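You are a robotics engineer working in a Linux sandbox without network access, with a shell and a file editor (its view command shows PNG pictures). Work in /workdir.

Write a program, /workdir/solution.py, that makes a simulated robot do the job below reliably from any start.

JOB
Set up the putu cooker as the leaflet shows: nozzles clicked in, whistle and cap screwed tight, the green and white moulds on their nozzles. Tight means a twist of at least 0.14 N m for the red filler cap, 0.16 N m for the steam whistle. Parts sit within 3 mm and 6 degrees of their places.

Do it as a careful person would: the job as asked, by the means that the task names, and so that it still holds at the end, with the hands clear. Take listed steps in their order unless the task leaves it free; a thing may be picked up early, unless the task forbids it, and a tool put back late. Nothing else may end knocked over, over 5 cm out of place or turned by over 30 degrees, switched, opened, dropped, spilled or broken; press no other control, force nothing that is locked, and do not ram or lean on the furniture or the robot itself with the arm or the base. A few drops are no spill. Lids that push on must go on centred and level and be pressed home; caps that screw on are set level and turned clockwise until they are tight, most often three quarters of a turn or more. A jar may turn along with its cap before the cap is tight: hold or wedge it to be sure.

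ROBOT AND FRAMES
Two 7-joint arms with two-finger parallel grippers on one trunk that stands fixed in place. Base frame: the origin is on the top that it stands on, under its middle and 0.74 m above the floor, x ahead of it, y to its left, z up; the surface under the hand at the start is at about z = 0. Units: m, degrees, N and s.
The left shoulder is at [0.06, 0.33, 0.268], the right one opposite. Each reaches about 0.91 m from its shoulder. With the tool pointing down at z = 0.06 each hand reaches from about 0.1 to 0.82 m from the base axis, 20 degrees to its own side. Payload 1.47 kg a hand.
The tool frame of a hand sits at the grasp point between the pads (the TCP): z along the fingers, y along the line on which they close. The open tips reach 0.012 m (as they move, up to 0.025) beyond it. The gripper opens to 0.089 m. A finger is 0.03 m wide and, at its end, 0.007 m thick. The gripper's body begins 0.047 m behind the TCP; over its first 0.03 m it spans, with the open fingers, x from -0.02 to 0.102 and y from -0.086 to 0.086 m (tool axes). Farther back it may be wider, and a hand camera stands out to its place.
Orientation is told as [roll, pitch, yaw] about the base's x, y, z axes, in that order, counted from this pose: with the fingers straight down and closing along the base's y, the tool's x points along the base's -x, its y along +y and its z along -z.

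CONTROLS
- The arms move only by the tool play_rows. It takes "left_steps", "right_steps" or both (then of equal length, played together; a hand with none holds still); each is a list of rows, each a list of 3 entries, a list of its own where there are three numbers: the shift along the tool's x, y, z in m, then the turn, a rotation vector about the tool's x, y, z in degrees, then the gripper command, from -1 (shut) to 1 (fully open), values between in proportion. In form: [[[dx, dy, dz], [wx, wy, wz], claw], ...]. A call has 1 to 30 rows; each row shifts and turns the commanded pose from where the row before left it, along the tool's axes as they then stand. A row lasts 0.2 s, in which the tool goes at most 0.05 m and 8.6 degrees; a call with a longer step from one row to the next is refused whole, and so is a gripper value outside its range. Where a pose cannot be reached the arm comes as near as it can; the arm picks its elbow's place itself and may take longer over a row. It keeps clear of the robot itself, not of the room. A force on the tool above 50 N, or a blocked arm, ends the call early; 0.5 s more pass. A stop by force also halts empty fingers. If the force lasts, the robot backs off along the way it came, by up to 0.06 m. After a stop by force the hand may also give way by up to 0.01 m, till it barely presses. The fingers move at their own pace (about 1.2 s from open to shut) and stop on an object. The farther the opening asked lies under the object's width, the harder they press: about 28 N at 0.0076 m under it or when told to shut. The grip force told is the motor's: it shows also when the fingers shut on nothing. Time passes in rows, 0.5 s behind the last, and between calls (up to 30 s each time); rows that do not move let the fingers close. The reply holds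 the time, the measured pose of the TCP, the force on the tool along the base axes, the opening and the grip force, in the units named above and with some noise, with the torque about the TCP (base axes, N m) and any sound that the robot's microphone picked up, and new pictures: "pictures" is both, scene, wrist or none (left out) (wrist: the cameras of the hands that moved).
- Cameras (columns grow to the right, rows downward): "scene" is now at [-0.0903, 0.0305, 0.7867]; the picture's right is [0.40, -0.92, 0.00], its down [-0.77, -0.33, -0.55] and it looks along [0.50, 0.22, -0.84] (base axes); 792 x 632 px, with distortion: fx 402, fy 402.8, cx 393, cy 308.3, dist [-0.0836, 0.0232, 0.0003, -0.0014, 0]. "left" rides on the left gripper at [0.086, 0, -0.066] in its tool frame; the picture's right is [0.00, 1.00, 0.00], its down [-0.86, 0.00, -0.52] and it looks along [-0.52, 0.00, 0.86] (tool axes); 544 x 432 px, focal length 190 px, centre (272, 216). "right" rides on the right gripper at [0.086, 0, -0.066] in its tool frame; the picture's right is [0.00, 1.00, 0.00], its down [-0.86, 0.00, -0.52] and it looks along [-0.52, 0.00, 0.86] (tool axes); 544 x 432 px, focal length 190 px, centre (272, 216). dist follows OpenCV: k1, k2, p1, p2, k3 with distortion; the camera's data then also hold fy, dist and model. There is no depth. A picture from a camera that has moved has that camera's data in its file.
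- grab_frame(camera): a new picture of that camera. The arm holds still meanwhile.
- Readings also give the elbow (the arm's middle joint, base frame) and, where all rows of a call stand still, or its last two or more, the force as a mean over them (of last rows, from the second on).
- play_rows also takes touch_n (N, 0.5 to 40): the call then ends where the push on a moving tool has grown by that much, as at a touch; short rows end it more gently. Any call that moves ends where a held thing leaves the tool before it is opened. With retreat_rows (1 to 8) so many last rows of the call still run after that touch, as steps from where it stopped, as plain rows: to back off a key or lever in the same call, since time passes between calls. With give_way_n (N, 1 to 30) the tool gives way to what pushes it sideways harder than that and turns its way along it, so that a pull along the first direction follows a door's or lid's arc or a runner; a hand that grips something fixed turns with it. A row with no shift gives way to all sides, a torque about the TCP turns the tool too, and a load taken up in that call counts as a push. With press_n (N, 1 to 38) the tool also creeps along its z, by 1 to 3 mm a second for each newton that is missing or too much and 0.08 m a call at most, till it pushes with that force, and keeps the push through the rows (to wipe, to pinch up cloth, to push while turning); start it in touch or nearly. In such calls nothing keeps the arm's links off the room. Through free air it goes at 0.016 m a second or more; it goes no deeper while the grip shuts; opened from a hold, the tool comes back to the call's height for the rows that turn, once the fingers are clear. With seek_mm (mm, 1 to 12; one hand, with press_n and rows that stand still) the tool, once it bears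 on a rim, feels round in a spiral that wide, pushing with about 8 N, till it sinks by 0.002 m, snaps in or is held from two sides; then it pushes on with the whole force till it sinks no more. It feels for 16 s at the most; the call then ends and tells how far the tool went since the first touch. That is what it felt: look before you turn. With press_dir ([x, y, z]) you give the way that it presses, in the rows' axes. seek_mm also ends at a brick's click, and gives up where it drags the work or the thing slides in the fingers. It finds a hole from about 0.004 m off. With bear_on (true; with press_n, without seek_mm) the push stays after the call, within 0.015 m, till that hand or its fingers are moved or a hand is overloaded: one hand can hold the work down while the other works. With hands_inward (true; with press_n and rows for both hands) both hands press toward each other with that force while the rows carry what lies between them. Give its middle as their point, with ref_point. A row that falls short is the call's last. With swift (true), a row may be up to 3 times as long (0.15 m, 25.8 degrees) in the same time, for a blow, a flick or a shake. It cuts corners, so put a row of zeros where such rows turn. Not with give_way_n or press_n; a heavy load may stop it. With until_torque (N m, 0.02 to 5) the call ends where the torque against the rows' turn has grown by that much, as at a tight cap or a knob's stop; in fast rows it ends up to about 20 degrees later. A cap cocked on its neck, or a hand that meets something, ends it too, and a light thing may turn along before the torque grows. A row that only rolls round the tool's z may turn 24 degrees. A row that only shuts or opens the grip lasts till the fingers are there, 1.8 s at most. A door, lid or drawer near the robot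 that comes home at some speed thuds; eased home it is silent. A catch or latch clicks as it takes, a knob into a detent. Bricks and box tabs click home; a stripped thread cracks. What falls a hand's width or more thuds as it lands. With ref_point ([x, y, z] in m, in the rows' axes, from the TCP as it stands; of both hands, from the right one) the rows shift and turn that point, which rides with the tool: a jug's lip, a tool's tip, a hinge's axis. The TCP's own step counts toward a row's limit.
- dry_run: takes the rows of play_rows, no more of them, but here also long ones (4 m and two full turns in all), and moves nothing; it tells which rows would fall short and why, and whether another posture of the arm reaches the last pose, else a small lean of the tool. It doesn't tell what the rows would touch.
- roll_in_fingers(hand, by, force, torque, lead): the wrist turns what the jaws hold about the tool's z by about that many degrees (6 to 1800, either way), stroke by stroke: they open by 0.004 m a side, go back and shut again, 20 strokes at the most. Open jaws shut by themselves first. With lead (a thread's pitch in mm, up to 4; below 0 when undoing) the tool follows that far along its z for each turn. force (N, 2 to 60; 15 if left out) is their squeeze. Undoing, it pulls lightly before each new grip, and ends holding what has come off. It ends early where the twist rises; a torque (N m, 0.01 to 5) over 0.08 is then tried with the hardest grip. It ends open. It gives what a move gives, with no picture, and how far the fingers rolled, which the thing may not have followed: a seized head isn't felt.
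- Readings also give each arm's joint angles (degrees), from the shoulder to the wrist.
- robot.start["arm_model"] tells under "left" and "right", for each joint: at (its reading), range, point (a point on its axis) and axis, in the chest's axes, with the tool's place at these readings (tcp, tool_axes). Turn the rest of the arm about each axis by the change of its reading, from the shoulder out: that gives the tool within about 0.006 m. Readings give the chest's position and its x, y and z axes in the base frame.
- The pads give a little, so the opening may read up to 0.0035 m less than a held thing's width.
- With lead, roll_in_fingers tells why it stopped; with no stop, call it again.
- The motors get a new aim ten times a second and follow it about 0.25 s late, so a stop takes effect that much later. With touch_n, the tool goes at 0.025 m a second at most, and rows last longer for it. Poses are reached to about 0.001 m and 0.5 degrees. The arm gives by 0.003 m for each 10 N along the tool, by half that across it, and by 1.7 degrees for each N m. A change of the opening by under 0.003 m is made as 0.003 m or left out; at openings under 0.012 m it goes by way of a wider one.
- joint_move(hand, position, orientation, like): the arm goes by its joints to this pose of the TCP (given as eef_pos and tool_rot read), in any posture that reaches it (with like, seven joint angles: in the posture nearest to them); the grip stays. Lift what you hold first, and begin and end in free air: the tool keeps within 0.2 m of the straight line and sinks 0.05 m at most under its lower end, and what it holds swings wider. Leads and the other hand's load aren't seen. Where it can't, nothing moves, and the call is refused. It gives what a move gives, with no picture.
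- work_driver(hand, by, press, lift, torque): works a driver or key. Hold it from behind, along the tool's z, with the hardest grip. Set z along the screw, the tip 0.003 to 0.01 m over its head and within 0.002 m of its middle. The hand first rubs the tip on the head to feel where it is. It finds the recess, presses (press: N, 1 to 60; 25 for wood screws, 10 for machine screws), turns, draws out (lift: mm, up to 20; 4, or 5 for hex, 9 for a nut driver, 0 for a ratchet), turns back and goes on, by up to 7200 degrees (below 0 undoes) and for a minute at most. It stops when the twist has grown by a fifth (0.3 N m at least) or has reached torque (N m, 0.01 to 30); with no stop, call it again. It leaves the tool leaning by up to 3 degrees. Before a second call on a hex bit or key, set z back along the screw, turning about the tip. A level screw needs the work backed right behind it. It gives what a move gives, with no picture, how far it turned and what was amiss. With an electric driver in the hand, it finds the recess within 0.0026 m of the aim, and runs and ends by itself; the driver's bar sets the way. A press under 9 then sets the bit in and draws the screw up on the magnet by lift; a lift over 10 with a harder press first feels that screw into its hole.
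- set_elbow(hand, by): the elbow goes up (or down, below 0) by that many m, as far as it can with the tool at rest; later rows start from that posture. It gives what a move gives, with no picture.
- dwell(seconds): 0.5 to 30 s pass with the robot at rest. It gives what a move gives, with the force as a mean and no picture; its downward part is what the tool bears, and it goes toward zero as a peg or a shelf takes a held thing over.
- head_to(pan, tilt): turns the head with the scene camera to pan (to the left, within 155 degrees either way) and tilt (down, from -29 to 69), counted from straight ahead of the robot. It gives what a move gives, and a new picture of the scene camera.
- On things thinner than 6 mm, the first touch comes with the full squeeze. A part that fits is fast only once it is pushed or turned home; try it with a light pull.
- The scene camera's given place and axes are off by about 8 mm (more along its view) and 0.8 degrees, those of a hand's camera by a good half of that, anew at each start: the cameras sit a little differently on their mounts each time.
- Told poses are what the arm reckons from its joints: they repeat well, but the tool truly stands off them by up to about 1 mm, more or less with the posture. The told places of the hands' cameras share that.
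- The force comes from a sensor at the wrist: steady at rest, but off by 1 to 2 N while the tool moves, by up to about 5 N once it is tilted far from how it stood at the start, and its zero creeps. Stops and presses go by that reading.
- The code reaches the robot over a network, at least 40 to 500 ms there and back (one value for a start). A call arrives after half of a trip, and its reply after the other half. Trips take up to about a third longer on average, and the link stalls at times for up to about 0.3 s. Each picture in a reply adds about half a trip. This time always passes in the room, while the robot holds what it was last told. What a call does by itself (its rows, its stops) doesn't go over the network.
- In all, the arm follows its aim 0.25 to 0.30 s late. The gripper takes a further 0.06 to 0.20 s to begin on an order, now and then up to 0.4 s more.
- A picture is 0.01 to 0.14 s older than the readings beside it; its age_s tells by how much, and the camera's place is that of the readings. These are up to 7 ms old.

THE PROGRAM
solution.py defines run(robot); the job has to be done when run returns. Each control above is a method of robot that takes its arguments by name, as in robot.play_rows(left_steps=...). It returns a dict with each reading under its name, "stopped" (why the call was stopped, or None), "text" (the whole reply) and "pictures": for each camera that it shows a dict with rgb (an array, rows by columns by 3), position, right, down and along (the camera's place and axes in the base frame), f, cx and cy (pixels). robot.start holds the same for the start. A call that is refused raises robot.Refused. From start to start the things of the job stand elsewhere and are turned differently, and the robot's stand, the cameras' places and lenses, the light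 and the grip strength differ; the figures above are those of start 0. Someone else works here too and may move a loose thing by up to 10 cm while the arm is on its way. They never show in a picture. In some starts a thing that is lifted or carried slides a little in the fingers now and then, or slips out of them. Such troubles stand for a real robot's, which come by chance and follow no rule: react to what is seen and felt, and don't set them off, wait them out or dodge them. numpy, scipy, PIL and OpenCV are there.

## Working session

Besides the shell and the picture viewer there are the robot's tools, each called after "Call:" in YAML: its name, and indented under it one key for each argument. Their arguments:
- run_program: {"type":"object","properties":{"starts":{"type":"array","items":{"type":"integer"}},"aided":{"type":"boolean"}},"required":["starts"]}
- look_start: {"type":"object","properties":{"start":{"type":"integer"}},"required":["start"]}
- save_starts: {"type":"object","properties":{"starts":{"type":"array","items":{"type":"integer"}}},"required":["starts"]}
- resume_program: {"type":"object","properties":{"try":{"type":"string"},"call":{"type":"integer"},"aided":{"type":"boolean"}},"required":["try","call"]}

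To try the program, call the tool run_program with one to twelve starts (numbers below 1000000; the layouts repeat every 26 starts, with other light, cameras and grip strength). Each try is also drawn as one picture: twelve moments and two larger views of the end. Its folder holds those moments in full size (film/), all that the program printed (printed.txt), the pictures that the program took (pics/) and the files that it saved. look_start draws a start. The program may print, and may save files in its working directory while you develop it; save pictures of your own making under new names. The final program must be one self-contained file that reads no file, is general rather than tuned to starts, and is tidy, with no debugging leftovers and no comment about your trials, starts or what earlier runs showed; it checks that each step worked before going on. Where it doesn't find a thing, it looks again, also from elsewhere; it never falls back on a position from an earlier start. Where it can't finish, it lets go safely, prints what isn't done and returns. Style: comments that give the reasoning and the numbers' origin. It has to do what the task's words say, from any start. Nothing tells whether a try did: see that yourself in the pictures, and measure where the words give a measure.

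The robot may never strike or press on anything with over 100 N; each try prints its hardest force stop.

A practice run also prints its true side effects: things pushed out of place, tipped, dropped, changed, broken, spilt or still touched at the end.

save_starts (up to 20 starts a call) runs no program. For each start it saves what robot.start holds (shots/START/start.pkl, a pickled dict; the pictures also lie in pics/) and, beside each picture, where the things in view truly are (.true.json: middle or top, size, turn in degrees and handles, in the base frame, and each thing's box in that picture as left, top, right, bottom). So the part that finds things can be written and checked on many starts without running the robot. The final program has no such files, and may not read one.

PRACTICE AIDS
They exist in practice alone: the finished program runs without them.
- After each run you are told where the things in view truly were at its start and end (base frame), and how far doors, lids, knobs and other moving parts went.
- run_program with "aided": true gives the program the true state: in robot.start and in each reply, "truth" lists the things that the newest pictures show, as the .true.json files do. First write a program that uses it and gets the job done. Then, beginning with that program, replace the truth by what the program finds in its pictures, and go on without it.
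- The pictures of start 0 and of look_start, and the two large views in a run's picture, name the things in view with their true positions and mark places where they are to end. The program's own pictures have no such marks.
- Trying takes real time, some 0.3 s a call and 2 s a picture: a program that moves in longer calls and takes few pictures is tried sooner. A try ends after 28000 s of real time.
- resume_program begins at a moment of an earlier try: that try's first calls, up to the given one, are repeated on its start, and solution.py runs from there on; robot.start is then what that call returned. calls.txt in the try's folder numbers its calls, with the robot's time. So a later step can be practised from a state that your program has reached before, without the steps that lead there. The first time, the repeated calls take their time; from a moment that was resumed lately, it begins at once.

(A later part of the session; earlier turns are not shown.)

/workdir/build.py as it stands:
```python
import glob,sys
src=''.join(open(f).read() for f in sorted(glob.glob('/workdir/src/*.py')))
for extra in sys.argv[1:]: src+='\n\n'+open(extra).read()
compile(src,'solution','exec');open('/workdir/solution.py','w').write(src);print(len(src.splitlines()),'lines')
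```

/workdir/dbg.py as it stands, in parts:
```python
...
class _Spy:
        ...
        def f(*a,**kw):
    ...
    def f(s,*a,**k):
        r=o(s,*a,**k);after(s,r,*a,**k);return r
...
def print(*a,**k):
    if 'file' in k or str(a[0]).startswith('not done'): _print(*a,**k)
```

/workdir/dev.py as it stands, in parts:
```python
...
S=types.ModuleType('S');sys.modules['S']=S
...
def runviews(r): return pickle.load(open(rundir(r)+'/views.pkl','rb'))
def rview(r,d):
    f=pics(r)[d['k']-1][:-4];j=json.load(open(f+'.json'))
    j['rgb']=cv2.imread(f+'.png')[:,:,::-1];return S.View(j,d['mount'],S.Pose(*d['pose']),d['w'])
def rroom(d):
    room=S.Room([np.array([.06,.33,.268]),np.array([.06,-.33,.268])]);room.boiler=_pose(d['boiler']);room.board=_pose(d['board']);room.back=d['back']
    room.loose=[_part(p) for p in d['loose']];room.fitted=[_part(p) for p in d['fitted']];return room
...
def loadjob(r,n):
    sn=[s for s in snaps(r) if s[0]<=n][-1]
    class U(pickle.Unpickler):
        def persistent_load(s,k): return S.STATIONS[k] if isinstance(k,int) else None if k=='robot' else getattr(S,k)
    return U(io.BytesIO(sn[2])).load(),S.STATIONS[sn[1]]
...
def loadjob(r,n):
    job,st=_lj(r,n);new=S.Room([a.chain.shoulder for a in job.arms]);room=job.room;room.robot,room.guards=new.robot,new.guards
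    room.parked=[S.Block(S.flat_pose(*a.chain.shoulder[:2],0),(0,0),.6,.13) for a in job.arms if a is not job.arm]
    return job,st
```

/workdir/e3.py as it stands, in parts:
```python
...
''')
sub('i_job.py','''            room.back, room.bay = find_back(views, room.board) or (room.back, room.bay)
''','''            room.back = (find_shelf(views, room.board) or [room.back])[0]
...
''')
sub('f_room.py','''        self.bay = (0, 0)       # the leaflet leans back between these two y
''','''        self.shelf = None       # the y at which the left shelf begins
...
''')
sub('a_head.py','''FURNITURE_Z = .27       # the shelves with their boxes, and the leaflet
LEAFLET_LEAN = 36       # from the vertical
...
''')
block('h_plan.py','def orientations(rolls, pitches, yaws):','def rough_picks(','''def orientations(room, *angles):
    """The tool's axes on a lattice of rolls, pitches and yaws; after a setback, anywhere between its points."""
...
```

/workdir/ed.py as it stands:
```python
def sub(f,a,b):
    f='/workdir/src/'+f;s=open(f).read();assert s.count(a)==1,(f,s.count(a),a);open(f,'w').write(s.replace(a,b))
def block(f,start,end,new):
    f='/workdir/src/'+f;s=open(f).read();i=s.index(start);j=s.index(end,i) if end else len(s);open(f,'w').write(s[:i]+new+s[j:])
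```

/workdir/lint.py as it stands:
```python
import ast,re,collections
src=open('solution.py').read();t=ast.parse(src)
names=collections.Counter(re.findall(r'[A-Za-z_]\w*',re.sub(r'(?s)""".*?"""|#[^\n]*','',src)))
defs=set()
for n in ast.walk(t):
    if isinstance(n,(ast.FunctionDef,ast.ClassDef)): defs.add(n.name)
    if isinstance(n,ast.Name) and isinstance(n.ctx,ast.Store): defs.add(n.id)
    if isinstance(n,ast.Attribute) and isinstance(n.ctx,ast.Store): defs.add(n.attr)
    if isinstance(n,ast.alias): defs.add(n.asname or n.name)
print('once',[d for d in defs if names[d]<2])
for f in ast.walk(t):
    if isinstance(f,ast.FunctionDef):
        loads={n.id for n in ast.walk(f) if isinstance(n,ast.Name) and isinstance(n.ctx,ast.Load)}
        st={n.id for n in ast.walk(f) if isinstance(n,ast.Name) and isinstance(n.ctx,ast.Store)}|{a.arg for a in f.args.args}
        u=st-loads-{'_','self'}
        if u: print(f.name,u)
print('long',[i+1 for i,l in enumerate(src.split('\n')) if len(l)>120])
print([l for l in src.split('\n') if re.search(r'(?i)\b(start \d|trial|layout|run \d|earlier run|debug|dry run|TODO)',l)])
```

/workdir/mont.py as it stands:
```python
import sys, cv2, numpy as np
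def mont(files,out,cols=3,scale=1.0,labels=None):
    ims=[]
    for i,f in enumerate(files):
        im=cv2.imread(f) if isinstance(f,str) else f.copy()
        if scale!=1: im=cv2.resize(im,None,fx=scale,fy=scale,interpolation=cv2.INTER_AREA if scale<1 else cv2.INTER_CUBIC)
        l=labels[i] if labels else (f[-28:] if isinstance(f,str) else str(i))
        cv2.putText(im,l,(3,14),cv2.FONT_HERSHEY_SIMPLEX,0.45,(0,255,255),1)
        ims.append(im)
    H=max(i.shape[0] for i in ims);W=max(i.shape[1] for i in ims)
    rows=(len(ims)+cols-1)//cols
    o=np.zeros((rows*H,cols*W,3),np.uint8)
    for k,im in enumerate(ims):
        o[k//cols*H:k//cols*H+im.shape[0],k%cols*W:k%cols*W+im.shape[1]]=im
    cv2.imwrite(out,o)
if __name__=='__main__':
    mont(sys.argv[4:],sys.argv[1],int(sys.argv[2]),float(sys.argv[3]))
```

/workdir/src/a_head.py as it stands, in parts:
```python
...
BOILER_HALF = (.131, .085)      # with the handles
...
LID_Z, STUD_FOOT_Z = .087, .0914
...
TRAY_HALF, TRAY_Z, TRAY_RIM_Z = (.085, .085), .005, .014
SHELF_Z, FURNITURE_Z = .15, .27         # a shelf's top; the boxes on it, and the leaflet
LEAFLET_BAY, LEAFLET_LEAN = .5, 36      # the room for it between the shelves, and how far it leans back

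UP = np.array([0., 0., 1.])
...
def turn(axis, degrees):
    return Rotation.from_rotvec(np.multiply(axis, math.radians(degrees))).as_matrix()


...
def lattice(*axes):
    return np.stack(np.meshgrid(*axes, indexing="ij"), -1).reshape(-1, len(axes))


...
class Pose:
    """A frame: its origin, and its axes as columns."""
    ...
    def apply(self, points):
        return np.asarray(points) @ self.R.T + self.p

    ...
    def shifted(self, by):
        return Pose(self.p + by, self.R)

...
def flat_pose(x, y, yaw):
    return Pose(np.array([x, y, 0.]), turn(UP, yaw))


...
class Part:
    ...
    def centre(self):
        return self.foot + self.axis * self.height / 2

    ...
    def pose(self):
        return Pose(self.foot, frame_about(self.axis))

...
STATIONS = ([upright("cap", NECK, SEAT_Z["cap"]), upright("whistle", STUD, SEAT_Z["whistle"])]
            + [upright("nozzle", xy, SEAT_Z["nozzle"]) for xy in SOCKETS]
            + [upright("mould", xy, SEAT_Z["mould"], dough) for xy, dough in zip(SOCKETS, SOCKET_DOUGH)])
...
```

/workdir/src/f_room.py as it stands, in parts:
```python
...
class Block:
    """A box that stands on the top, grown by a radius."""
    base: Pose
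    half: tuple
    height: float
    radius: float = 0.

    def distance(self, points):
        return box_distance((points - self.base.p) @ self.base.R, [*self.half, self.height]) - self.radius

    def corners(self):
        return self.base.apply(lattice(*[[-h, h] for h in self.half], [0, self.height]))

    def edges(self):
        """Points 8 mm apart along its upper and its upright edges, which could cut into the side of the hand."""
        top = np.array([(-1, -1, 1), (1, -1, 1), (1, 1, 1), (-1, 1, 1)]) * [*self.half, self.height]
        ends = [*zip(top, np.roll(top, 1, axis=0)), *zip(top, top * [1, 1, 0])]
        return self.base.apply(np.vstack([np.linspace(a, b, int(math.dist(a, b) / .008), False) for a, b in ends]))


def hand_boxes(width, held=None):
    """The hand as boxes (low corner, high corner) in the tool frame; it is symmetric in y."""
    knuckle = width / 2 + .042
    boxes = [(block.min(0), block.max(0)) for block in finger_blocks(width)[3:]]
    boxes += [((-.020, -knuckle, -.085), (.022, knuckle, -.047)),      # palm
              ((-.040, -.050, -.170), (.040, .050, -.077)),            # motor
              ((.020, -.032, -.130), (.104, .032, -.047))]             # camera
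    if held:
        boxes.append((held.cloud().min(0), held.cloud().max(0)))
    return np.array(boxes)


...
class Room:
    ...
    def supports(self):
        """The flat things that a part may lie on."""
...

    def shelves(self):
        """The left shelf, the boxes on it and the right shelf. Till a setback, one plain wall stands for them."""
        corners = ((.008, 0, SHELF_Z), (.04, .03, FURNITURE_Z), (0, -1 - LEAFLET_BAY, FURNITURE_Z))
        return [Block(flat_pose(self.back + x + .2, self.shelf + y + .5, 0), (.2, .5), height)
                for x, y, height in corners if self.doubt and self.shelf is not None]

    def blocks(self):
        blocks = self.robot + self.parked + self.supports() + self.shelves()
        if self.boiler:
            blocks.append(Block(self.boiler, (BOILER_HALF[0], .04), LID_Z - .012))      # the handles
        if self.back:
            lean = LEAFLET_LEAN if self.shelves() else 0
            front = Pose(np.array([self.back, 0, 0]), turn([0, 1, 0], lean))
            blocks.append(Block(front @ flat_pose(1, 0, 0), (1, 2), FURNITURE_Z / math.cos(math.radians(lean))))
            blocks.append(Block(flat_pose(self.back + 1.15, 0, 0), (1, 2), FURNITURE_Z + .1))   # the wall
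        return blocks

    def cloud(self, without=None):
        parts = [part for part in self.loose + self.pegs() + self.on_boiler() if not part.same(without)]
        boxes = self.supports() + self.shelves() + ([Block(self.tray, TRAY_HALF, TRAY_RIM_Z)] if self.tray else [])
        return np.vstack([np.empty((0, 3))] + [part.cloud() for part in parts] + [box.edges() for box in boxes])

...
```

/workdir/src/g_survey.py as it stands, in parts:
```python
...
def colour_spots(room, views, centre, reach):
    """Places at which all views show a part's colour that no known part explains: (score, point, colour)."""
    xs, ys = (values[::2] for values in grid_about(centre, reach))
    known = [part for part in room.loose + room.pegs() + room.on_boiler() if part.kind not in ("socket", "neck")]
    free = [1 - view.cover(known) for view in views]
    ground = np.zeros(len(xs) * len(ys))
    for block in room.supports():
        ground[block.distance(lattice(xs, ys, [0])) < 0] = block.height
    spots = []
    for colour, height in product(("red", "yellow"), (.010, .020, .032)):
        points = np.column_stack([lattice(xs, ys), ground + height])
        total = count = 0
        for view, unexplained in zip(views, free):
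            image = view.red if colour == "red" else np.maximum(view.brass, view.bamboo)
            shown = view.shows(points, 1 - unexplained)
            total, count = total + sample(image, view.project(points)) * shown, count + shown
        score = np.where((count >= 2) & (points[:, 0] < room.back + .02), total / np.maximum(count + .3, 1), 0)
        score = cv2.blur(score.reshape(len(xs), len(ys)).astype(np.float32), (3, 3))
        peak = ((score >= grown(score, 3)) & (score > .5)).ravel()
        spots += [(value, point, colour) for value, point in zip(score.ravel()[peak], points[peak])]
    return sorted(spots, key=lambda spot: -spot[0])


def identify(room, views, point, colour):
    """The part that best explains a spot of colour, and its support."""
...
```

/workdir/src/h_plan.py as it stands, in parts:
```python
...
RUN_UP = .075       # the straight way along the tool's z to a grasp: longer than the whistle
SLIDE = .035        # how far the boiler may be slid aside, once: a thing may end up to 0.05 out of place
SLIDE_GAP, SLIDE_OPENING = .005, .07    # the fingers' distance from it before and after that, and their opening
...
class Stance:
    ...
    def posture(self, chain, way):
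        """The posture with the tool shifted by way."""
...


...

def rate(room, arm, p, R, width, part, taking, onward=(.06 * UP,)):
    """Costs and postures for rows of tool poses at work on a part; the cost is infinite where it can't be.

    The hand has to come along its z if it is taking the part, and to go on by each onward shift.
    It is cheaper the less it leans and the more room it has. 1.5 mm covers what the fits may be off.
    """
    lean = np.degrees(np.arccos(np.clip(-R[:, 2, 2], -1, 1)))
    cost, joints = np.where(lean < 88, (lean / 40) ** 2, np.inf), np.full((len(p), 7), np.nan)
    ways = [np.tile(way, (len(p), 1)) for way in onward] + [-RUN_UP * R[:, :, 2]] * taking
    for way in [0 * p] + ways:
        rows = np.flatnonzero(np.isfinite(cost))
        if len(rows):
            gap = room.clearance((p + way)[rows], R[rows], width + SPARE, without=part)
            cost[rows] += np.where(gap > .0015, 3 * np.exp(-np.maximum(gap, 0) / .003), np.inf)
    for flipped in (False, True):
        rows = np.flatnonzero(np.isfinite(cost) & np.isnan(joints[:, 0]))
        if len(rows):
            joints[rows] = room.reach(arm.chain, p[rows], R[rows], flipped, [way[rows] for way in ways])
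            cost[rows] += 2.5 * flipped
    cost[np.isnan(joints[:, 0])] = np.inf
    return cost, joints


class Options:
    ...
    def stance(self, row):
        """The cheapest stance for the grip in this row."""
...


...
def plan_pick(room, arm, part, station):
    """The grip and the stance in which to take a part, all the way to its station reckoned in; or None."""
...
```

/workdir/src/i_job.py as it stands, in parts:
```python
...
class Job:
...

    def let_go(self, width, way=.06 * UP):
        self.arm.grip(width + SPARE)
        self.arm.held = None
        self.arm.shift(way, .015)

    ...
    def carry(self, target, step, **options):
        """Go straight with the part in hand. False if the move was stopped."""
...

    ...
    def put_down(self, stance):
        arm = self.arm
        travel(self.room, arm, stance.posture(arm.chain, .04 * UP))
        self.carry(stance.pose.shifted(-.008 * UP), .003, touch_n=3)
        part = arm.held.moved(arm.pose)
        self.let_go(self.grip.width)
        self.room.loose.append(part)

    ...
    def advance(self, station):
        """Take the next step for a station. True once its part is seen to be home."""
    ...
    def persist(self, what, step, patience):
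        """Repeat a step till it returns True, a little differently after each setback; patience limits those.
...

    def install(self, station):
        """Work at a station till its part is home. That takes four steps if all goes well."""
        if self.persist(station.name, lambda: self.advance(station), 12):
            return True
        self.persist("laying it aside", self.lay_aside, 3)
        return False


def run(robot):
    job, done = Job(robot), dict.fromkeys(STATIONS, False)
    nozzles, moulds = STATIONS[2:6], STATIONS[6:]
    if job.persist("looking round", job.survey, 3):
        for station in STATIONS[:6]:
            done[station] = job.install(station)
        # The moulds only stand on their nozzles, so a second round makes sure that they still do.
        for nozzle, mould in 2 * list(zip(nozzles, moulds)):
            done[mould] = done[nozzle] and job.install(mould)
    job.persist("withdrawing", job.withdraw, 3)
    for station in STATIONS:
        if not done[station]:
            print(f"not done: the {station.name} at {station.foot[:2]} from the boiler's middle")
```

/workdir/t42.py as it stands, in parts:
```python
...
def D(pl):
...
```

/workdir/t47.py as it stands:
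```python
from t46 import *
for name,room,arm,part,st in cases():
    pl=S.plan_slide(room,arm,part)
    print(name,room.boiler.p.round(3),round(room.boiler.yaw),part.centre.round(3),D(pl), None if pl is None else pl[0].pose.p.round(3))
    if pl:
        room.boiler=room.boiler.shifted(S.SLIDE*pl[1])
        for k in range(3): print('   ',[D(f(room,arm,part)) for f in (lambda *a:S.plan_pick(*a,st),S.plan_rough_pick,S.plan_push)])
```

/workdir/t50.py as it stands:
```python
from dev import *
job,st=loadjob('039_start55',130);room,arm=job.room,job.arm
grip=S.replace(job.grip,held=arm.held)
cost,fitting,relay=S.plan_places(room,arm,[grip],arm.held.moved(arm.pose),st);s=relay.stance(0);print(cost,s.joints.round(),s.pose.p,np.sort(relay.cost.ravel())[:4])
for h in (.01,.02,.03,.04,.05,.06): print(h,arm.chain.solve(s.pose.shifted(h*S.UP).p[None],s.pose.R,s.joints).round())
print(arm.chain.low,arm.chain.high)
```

```bash
cd /workdir && cp -r src src_ctx8_bak && cat > e4.py <<'EOF'
from ed import *
sub('a_head.py','''SHELF_Z, FURNITURE_Z = .15, .27         # a shelf's top; the boxes on it, and the leaflet
LEAFLET_BAY, LEAFLET_LEAN = .5, 36      # the room for it between the shelves, and how far it leans back
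''','''FURNITURE_Z, LEAFLET_LEAN = .27, 36     # the height of the leaflet and of the boxes; how far it leans back
# Low and high corners, counted from the corner that find_shelf gives and wide enough for what that may be off.
SHELVES = np.array([[(.008, 0, .125), (.2, 1, .15)],            # the left shelf's board
                    [(.008, 0, 0), (.2, .065, .125)],           # its three uprights
                    [(.008, .325, 0), (.2, .38, .125)],
                    [(.008, .635, 0), (.2, .69, .125)],
                    [(.03, 0, 0), (.2, 1, .125)],               # the boxes under it
                    [(.04, .03, .15), (.2, 1, FURNITURE_Z)],    # the boxes on it
                    [(0, -1.5, 0), (.2, -.5, FURNITURE_Z)]])    # the right shelf, beyond the leaflet
''')
block('f_room.py','    def edges(self):','def hand_boxes','''    def edges(self):
        """Points 8 mm apart along its edges above the top, which could cut into the side of the hand."""
        ends = combinations(lattice(*[[-h, h] for h in (*self.half, self.height)]), 2)
        lines = [np.linspace(a, b, int(math.dist(a, b) / .008) + 2) for a, b in ends if (a != b).sum() == 1]
        points = self.base.apply(np.vstack(lines))
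        return points[points[:, 2] > .001]


''')
sub('f_room.py','"""A box that stands on the top, grown by a radius."""','"""A box that reaches its height above and below its base, grown by a radius."""')
block('f_room.py','    def shelves(self):','    def cloud(self, without=None):','''    def shelves(self):
        """The shelves in detail. Till a setback, one plain wall stands for them and the leaflet."""
        middles, halves = SHELVES.mean(1), np.ptp(SHELVES, axis=1) / 2
        return [Block(flat_pose(self.back, self.shelf, 0).shifted(middle), half[:2], half[2])
                for middle, half in zip(middles, halves) if self.doubt and self.shelf is not None]

    def blocks(self):
        blocks = self.robot + self.parked + self.supports() + self.shelves()
        if self.boiler:
            blocks.append(Block(self.boiler, (BOILER_HALF[0], .04), LID_Z - .012))      # the handles
        if self.back:
            lean, left_end = (LEAFLET_LEAN, self.shelf + .03) if self.shelves() else (0, 2)
            front = Pose(np.array([self.back, left_end, 0]), turn([0, 1, 0], lean))
            blocks.append(Block(front @ flat_pose(1, -2, 0), (1, 2), FURNITURE_Z / math.cos(math.radians(lean))))
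            blocks.append(Block(flat_pose(self.back + 1.15, 0, 0), (1, 2), FURNITURE_Z + .1))   # the wall
        return blocks

''')
sub('h_plan.py','''SLIDE = .035 ''','''RISE = .06          # the straight way up from where a part is taken or put
SLIDE = .035 ''')
sub('h_plan.py','onward=(.06 * UP,)','onward=(RISE * UP,)')
sub('i_job.py','def let_go(self, width, way=.06 * UP):','def let_go(self, width, way=RISE * UP):')
sub('i_job.py','stance.posture(arm.chain, .04 * UP))','stance.posture(arm.chain, RISE * UP))')
EOF
python3 e4.py && grep -n "SHELF_Z\|LEAFLET_BAY\|\.height > \|block.height" src/*.py; cat t46.py
```

```text
src/f_room.py:119:        walls = [Block(block.base, (.05, .05), block.height) for block in self.robot] + self.supports()
src/f_room.py:121:                                  if wall.height > point[2] + .02 and wall.distance(sight).min() < .02])
src/g_survey.py:117:        ground[block.distance(lattice(xs, ys, [0])) < 0] = block.height
src/h_plan.py:255:    pieces = [cloud] + [cloud[upper], cloud[~upper]] * int(part.height > .05)
src/h_plan.py:277:    gauges += [block.distance for block in room.blocks() + room.guards if block.height > ground]
from t42 import *
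def cases():
    room,arms,part=room16();yield '16',room,arms[0],part,S.STATIONS[5]
    for r,n,sh in (('032_start13',500,.155),('032_start12',1500,.155)):
        job,st=loadjob(r,n);room=job.room;room.doubt=.3;room.shelf=sh
        c=[p for p in room.loose if p.kind==st.kind and p.tilt>60]
        if not c:
            for d in runviews(r)[::-1]:
                c=[S.Part(*p) for p in d['loose'] if p[0]==st.kind and p[2][2]<.5]
                if c: room.loose.append(c[0]);break
        yield r,room,job.arm,c[0],st
if __name__=='__main__':
  for name,room,arm,part,st in cases():
    b=room.boiler
    for d in ((0,0,0),(0,-.035,0),(-.035,0,0),(-.025,-.025,0)):
        room.boiler=b.shifted(np.array(d));print(name,d,[D(f(room,arm,part)) for f in (lambda *a:S.plan_pick(*a,st),S.plan_rough_pick,S.plan_push)])
```

```bash
cd /workdir && cat > t52.py <<'EOF'
from t46 import *
job,st=loadjob('039_start64',130);room,arm=job.room,job.arm
print(room.back,room.shelf,room.doubt,[(p.name,p.centre.round(3),p.axis.round(2)) for p in room.loose if p.kind=='cap'])
part=[p for p in room.loose if p.kind=='cap'][0]
for k in range(3):
  room.doubt=.3*(k+1)
  t=time.time();print([D(f(room,arm,part)) for f in (lambda *a:S.plan_pick(*a,st),S.plan_rough_pick,S.plan_push)],time.time()-t)
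EOF
python3 t52.py; python3 t47.py; python3 t50.py
```

```text
0.5479400921111297 0.1397974446880738 0.8999999999999999 [('cap', array([0.545, 0.268, 0.009]), array([0., 0., 1.]))]
[(0.037, [0.3, 0.0, -0.9], [0.0, 1.0, 0.0]), None, None] 6.231339693069458
[(0.037, [0.3, 0.0, -0.9], [0.0, 1.0, 0.0]), None, None] 5.688864707946777
[(0.037, [0.3, 0.0, -0.9], [0.0, 1.0, 0.0]), (np.float64(0.042), [0.4, -0.0, -0.9], [0.1, 1.0, 0.0]), ([0.0, 0.1, 0.0], [0.4, -0.7, -0.6], [-0.9, -0.4, -0.2])] 5.802755117416382
16 [0.368 0.062 0.   ] -2 [0.519 0.161 0.015] ([-0.03, -1.0, -0.0], [-0.0, -0.2, -1.0], [1.0, -0.0, -0.0]) [0.371 0.17  0.051]
    [None, (np.float64(0.035), [0.2, 0.1, -1.0], [-0.0, 1.0, 0.1]), None]
    [None, (np.float64(0.042), [0.2, -0.1, -1.0], [-0.2, 1.0, -0.2]), None]
    [None, (np.float64(0.042), [0.2, -0.1, -1.0], [-0.1, 1.0, -0.1]), None]
032_start13 [0.386 0.047 0.   ] -88 [0.437 0.178 0.016] ([-1.0, -0.03, -0.0], [-0.2, -0.0, -1.0], [0.0, -1.0, 0.0]) [0.494 0.05  0.066]
    [None, (np.float64(0.035), [-0.0, -0.5, -0.9], [1.0, -0.1, 0.0]), None]
    [None, (np.float64(0.035), [-0.1, -0.6, -0.8], [-1.0, 0.2, -0.0]), None]
    [None, (np.float64(0.035), [-0.1, -0.3, -0.9], [0.9, -0.3, 0.0]), None]
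032_start12 [0.39  0.049 0.   ] -90 [0.513 0.053 0.017] ([-1.0, 0.0, -0.0], [-0.2, 0.0, -1.0], [-0.0, -1.0, -0.0]) [0.498 0.049 0.066]
    [(0.036, [-0.2, -0.0, -1.0], [-0.2, 1.0, -0.0]), (np.float64(0.042), [0.3, -0.0, -0.9], [0.1, -1.0, 0.1]), ([-0.02, 0.09, 0.0], [0.1, 0.1, -1.0], [1.0, -0.0, 0.1])]
    [(0.036, [-0.2, -0.0, -1.0], [-0.2, 1.0, -0.0]), (np.float64(0.042), [-0.2, -0.0, -1.0], [-0.2, 1.0, -0.0]), ([-0.02, 0.09, 0.0], [0.1, 0.1, -1.0], [1.0, -0.0, 0.1])]
    [(0.036, [-0.2, -0.0, -1.0], [-0.2, 1.0, -0.0]), (np.float64(0.042), [0.2, 0.1, -1.0], [0.1, -1.0, -0.1]), ([-0.02, 0.09, 0.0], [0.1, -0.3, -1.0], [-0.9, -0.4, 0.0])]
[11.4149] [ 57. -18.   0. 177.  45.  11. 104.] [0.2163 0.1195 0.0363] [11.4149 15.1731 25.6445 25.6709]
0.01 [[nan nan nan nan nan nan nan]]
0.02 [[nan nan nan nan nan nan nan]]
0.03 [[nan nan nan nan nan nan nan]]
0.04 [[nan nan nan nan nan nan nan]]
0.05 [[nan nan nan nan nan nan nan]]
0.06 [[ 49. -39.   0. 178.  19.  32. 123.]]
[-175. -116. -175.   -3. -175.  -95. -175.] [175. 118. 175. 181. 175. 178. 175.]
```

```bash
cd /workdir && cat > e5.py <<'EOF'
from ed import *
sub('h_plan.py','onward=(RISE * UP,)','onward=(RISE / 2 * UP, RISE * UP)')
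sub('h_plan.py','if block.height > ground]','if block.corners()[:, 2].max() > ground]')
sub('i_job.py','''        self.carry(stance.pose.shifted(-.008 * UP), .003, touch_n=3)
''','''        for force in (3, 5):    # a touch that comes early may have been a false one
            if arm.pose.p[2] > stance.pose.p[2] + .004:
                self.carry(stance.pose.shifted(-.008 * UP), .003, touch_n=force)
''')
block('i_job.py','    def install(self, station):','def run(robot):','''    def install(self, station):
        """Work at a station till its part is home. That takes four steps if all goes well."""
        for _ in range(2):
            if self.persist(station.name, lambda: self.advance(station), 9):
                return True
            self.persist("laying it aside", self.lay_aside, 3)
        return False


''')
sub('i_job.py','''        for station in STATIONS[:6]:
            done[station] = job.install(station)
''','''        # A part that can't be had at first may be easier to get at once the others are out of the way.
        for station in 2 * STATIONS[:6]:
            done[station] = done[station] or job.install(station)
''')
EOF
python3 e5.py && python3 t50.py && python3 build.py && python3 lint.py; cat t31.py | head -30; cat dbg.py
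```

```text
[13.9717] [  -1.    3.   33.  154. -144.  -19.  -93.] [0.2163 0.1195 0.0363] [13.9717 15.259  25.6452 25.6711]
0.01 [[  -1.    1.   33.  154. -144.  -21.  -91.]]
0.02 [[  -1.   -1.   33.  153. -145.  -24.  -90.]]
0.03 [[  -1.   -4.   33.  153. -145.  -26.  -89.]]
0.04 [[  -1.   -6.   33.  153. -145.  -28.  -88.]]
0.05 [[  -1.   -8.   33.  152. -146.  -31.  -87.]]
0.06 [[  -1.  -10.   33.  152. -146.  -33.  -86.]]
[-175. -116. -175.   -3. -175.  -95. -175.] [175. 118. 175. 181. 175. 178. 175.]
2234 lines
once ['run', '__matmul__']
fitting_options {'cost'}
long []
[]
from dev import *
# t31.py RUN k1,k2,... [size zoom]: views with the believed loose parts and the true ones of interest
r=sys.argv[1];V={d['k']:d for d in runviews(r)};ims=[]
for k in eval(sys.argv[2]):
    d=V[k];v=rview(r,d);room=rroom(d);im=bgr(v)
    for p in room.loose+[q.moved(room.boiler) for q in room.fitted]: cv2.drawContours(im,cv2.findContours(v.silhouette(p),0,1)[0],-1,(255,255,0) if p in room.loose else (255,0,0),1)
    cv2.putText(im,f"{k} {d['by'][-4:]}",(5,20),0,.5,(0,0,255),1);ims.append(im)
    if k==eval(sys.argv[2])[-1]: print([(t['name'][-20:],t['centre'],t['tilt']) for t in d['truth'] if 'bamboo' in t['name']],[(p.name,p.centre,round(p.tilt)) for p in room.loose])
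while len(ims)%3: ims.append(0*ims[0])
cv2.imwrite('m.png',np.vstack([np.hstack(ims[i:i+3]) for i in range(0,len(ims),3)]))
# ---- development only
import time as _t, pickle as _pk, traceback as _tb, io as _io
np.set_printoptions(precision=4,suppress=True,linewidth=200)
_NAMES={'cap':'red filler cap','whistle':'steam whistle','nozzle':'steam nozzle','mould':'bamboo'}
_T={'truth':None,'n':0,'pics':0}
class _Spy:
    def __init__(s,r): s._r=r
    def __getattr__(s,k):
        v=getattr(s._r,k)
        if k in('start','Refused'): return v
        def f(*a,**kw):
            _T['n']+=1
            try: d=v(*a,**kw)
            except s._r.Refused as e: _T['n']-=1;P('   REFUSED',k,e,np.round(kw.get('like',0)),'from',_T['job'].arm.joints.round());raise
            if k=='grab_frame': _T['pics']+=1
            if 'truth' in d and k=='grab_frame': _T['truth']=d['truth']
            if 'time_s' in d: _T['t']=d['time_s']
            if d.get('heard'): P('   heard',d['heard'],k)
            if 'out of reach' in d.get('text',''): P('   STOPPED short',[v for q,v in d.items() if 'out of reach' in q])
            if d.get('stopped') and 'as much as was asked' not in d['stopped'] and 'torque asked' not in d['stopped']: P('   STOPPED',k,d['stopped'])
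            return d
        return f
_LOG=open('log.txt','w')
def P(*a): print(f"[{_T['n']} p{_T['pics']} {_T.get('t',0):.0f}s]",*a,file=_LOG,flush=True)
def _err(p):
    T=[t for t in _T['truth'] or [] if _NAMES[p.kind] in t['name']]
    if not T: return ''
    t=min(T,key=lambda t:np.linalg.norm(p.centre-t['centre']));return f"err{((p.centre-t['centre'])*1e3).round(1)} tilt {p.tilt:.1f}/{t['tilt']}"
def _berr(b):
    if b is None: return 'None'
    T=[t for t in _T['truth'] or [] if 'boiler' in t['name']]
    return f"B{b.p[:2]} {b.yaw:.2f}"+(f" err{((b.p-T[0]['centre'])[:2]*1e3).round(1)}" if T else '')
def _wrap(cls,name,after):
    o=getattr(cls,name)
    def f(s,*a,**k):
        r=o(s,*a,**k);after(s,r,*a,**k);return r
    setattr(cls,name,f)
def _loose(s): return [(p.name,p.centre.round(3).tolist(),round(p.tilt)) for p in s.room.loose]
_wrap(Job,'survey',lambda s,r:P('survey',_berr(s.room.boiler),'back',round(s.room.back,3),'tray',s.room.tray and s.room.tray.p,len(s.room.loose),_loose(s)))
_wrap(Job,'calibrate',lambda s,r:P('calibrate',s.arm.hand,r,s.arm.mount))
_wrap(Job,'find',lambda s,r,st:P('found',r[0].name,r[0].centre,round(r[0].tilt),_err(r[0])))
_wrap(Job,'pick_up',lambda s,r,st:s.arm.held and P(' closed','ROUGH'*s.grip.rough,s.arm.hand,'w',s.arm.width,'pitch',round(s.grip.pitch),'cost',round(s.grip.cost,2),'lean',round(angle_between(-s.taken.pose.R[:,2],UP)),s.taken.joints.round()))
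def _r(x): return None if x is None else round(float(x),2)
def _sight(s,r,*a):
    h=s.arm.held;g=s.grip.held
    P(' sight',a,r,'prior',_err(g.moved(s.arm.pose)),'score',_r(_T.get('agree')),'dfoot',((h.foot-g.foot)*1e3).round(1),'dpitch',round(replace(s.grip,held=h).pitch-s.grip.pitch,1),_err(h.moved(s.arm.pose)),_berr(s.room.boiler))
_wrap(Job,'sight',_sight)
def _line(s,r,t,step=0,**k):
    if k and (s.held or k['touch_n']>10): P('  touch',k['touch_n'],r,'foot',round((s.held or FASTENING['nozzle'].held).moved(s.pose).foot[2],4),s.force)
_wrap(Arm,'line',_line)
_wrap(Job,'put_down',lambda s,r,st:P(' relayed',s.room.loose[-1].centre,round(s.room.loose[-1].tilt)))
_wrap(Job,'inspect',lambda s,r,st:P(' inspect',st.name,round(r,4),'score',_r(_T.get('support')),_err(s.room.fitted[-1].moved(s.room.boiler)),_berr(s.room.boiler)))
_wrap(Job,'push_clear',lambda s,r,p:P(' PUSHED',p.name,p.centre,'->',s.room.loose[-1].centre))
_wrap(Job,'search',lambda s,r,w:P(' searched',_loose(s)))
_sup,_fh=support,fit_held
def support(*a):
    r=_sup(*a);_T['support']=r[0];return r
def fit_held(p,v,h,**k):
    r=_fh(p,v,h,**k);_T['agree']=agreement(r,v,h,0);return r
_V=[];_SN=[]
def _pp(p): return None if p is None else (p.kind,p.foot,p.axis,p.dough)
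def _po(p): return None if p is None else (p.p,p.R)
def _view(s,r):
    room=_T['job'].room
    _V.append(dict(n=_T['n'],k=_T['pics'],hand=s.hand,pose=_po(s.pose),w=s.width,mount=s.mount,held=_pp(s.held),boiler=_po(room.boiler),board=_po(room.board),back=room.back,
        loose=[_pp(p) for p in room.loose],fitted=[_pp(p) for p in room.fitted],truth=_T['truth'],by=[f.name for f in _tb.extract_stack()[-7:-2] if f.name!='f']))
_wrap(Arm,'view',_view)
_wrap(Job,'__init__',lambda s,r,robot:_T.update(job=s))
_R=[]
def _roll(s,r,**k):
    _R.append(round(r[0]))
    if s.stopped: P(' rolled',sum(_R),_R[-1],s.pose.p,r[1] or s.stopped);_R.clear()
_wrap(Arm,'roll',_roll)
class _PK(_pk.Pickler):
    def persistent_id(s,o):
        if isinstance(o,type) and globals().get(o.__name__) is o: return o.__name__
        if isinstance(o,_Spy): return 'robot'
        if isinstance(o,Part):
            for i,st in enumerate(STATIONS):
                if o is st: return i
def _dumps(o):
    f=_io.BytesIO();_PK(f).dump(o);return f.getvalue()
def _loads(b,robot):
    class U(_pk.Unpickler):
        def persistent_load(s,k): return STATIONS[k] if isinstance(k,int) else robot if k=='robot' else globals()[k]
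    return U(_io.BytesIO(b)).load()
def _guard(name):
    o=getattr(Job,name)
    def g(s,*a):
        if name=='advance': _SN.append((_T['n'],STATIONS.index(a[0]),_dumps(s)))
        try: return o(s,*a)
        except Exception as e: P('SETBACK','' if isinstance(e,Setback) else _tb.format_exc(),'w',s.arm and s.arm.width,*[x.name for x in a],e,'@',[f.name for f in _tb.extract_tb(e.__traceback__) if f.name!='f'][2:]);raise
    setattr(Job,name,g)
for _n in('advance','survey','withdraw'): _guard(_n)
_run=run
def _resumed(robot):
    import base64
    job=_T['job']=_loads(base64.b64decode(SNAP[2]),robot);_T['n']=SNAP[0]
    for st in STATIONS[SNAP[1]:SNAP[1]+SNAP[3]]: print(st.name,job.install(st))
def run(robot):
    t=_t.process_time()
    try:
        (_resumed if 'SNAP' in globals() else _run)(_Spy(robot))
        for v in _V[-1:]:
            if v['truth']: P('final',[(t['name'][-11:],t['tilt'],t['foot_top_z'][0]) for t in v['truth'] if t['name'].startswith(('steam','red f','bamboo'))])
    finally: _pk.dump(_V,open('views.pkl','wb'));_pk.dump(_SN,open('snaps.pkl','wb'));P('end cpu',round(_t.process_time()-t))
_print=print
def print(*a,**k):
    if 'file' in k or str(a[0]).startswith('not done'): _print(*a,**k)
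```

```bash
cd /workdir && cat > t53.py <<'EOF'
from dev import *
from multiprocessing import Pool
def f(r):
    out=[];V=runviews(r);G=[];g=[]
    for d in V:
        if 'search' in d['by'] and 'calibrate' not in d['by']:
            g.append(d)
            if len(g)==4: G.append(g);g=[]
        else: g=[]
    for g in G[:6]:
        room=rroom(g[0]);views=[rview(r,d) for d in g];back=room.back
        c=np.mean([v.camera.p for v in views],0);c[0]=back-.14
        room.back=back+.03
        for sc,pt,col in S.colour_spots(room,views,c,.2):
            if pt[0]>back+.02:
                p,s=S.identify(room,views,pt,col);out.append((r,round(float(sc),2),round(pt[0]-back,3),round(pt[1],3),col,p and p.kind,round(s,2)))
    return r,len(G),out
if __name__=='__main__':
    R=[d.split('/')[-1] for d in sorted(glob.glob('runs/03[89]_*'))]
    for r,n,o in Pool(4).imap(f,R):
        print(r,n)
        for x in o: print('   ',x)
EOF
nproc; timeout 550 python3 t53.py
```

```text
2
038_start43 3
038_start44 1
038_start45 3
038_start46 0
038_start47 0
038_start48 0
038_start49 0
038_start50 0
038_start51 0
038_start52 0
038_start53 0
038_start54 0
039_start55 0
039_start56 0
039_start57 1
039_start58 0
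039_start59 5
039_start60 0
039_start61 0
039_start62 0
039_start63 0
039_start64 3
    ('039_start64', 0.71, np.float64(0.04), np.float64(0.183), 'yellow', None, 0.0)
    ('039_start64', 0.61, np.float64(0.044), np.float64(0.187), 'yellow', 'mould', np.float64(0.08))
    ('039_start64', 0.52, np.float64(0.044), np.float64(0.183), 'yellow', 'mould', np.float64(0.08))
039_start65 1
    ('039_start65', 0.78, np.float64(0.02), np.float64(0.184), 'yellow', None, 0.0)
    ('039_start65', 0.64, np.float64(0.028), np.float64(0.184), 'yellow', 'mould', np.float64(0.16))
    ('039_start65', 0.56, np.float64(0.044), np.float64(0.184), 'yellow', 'mould', np.float64(0.08))
039_start66 0
```

```bash
cd /workdir && cat > e6.py <<'EOF'
from ed import *
sub('g_survey.py','''    spots = []
    for colour, height''','''    # The shelf's wood looks much like bamboo, so look under its edge only after a setback.
    spots, farthest = [], room.back + (.04 if room.doubt else .02)
    for colour, height''')
sub('g_survey.py','(points[:, 0] < room.back + .02)','(points[:, 0] < farthest)')
EOF
python3 e6.py && python3 build.py && python3 lint.py && python3 build.py dbg.py
```

```text
2235 lines
once ['run', '__matmul__']
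fitting_options {'cost'}
long []
[]
2346 lines
```

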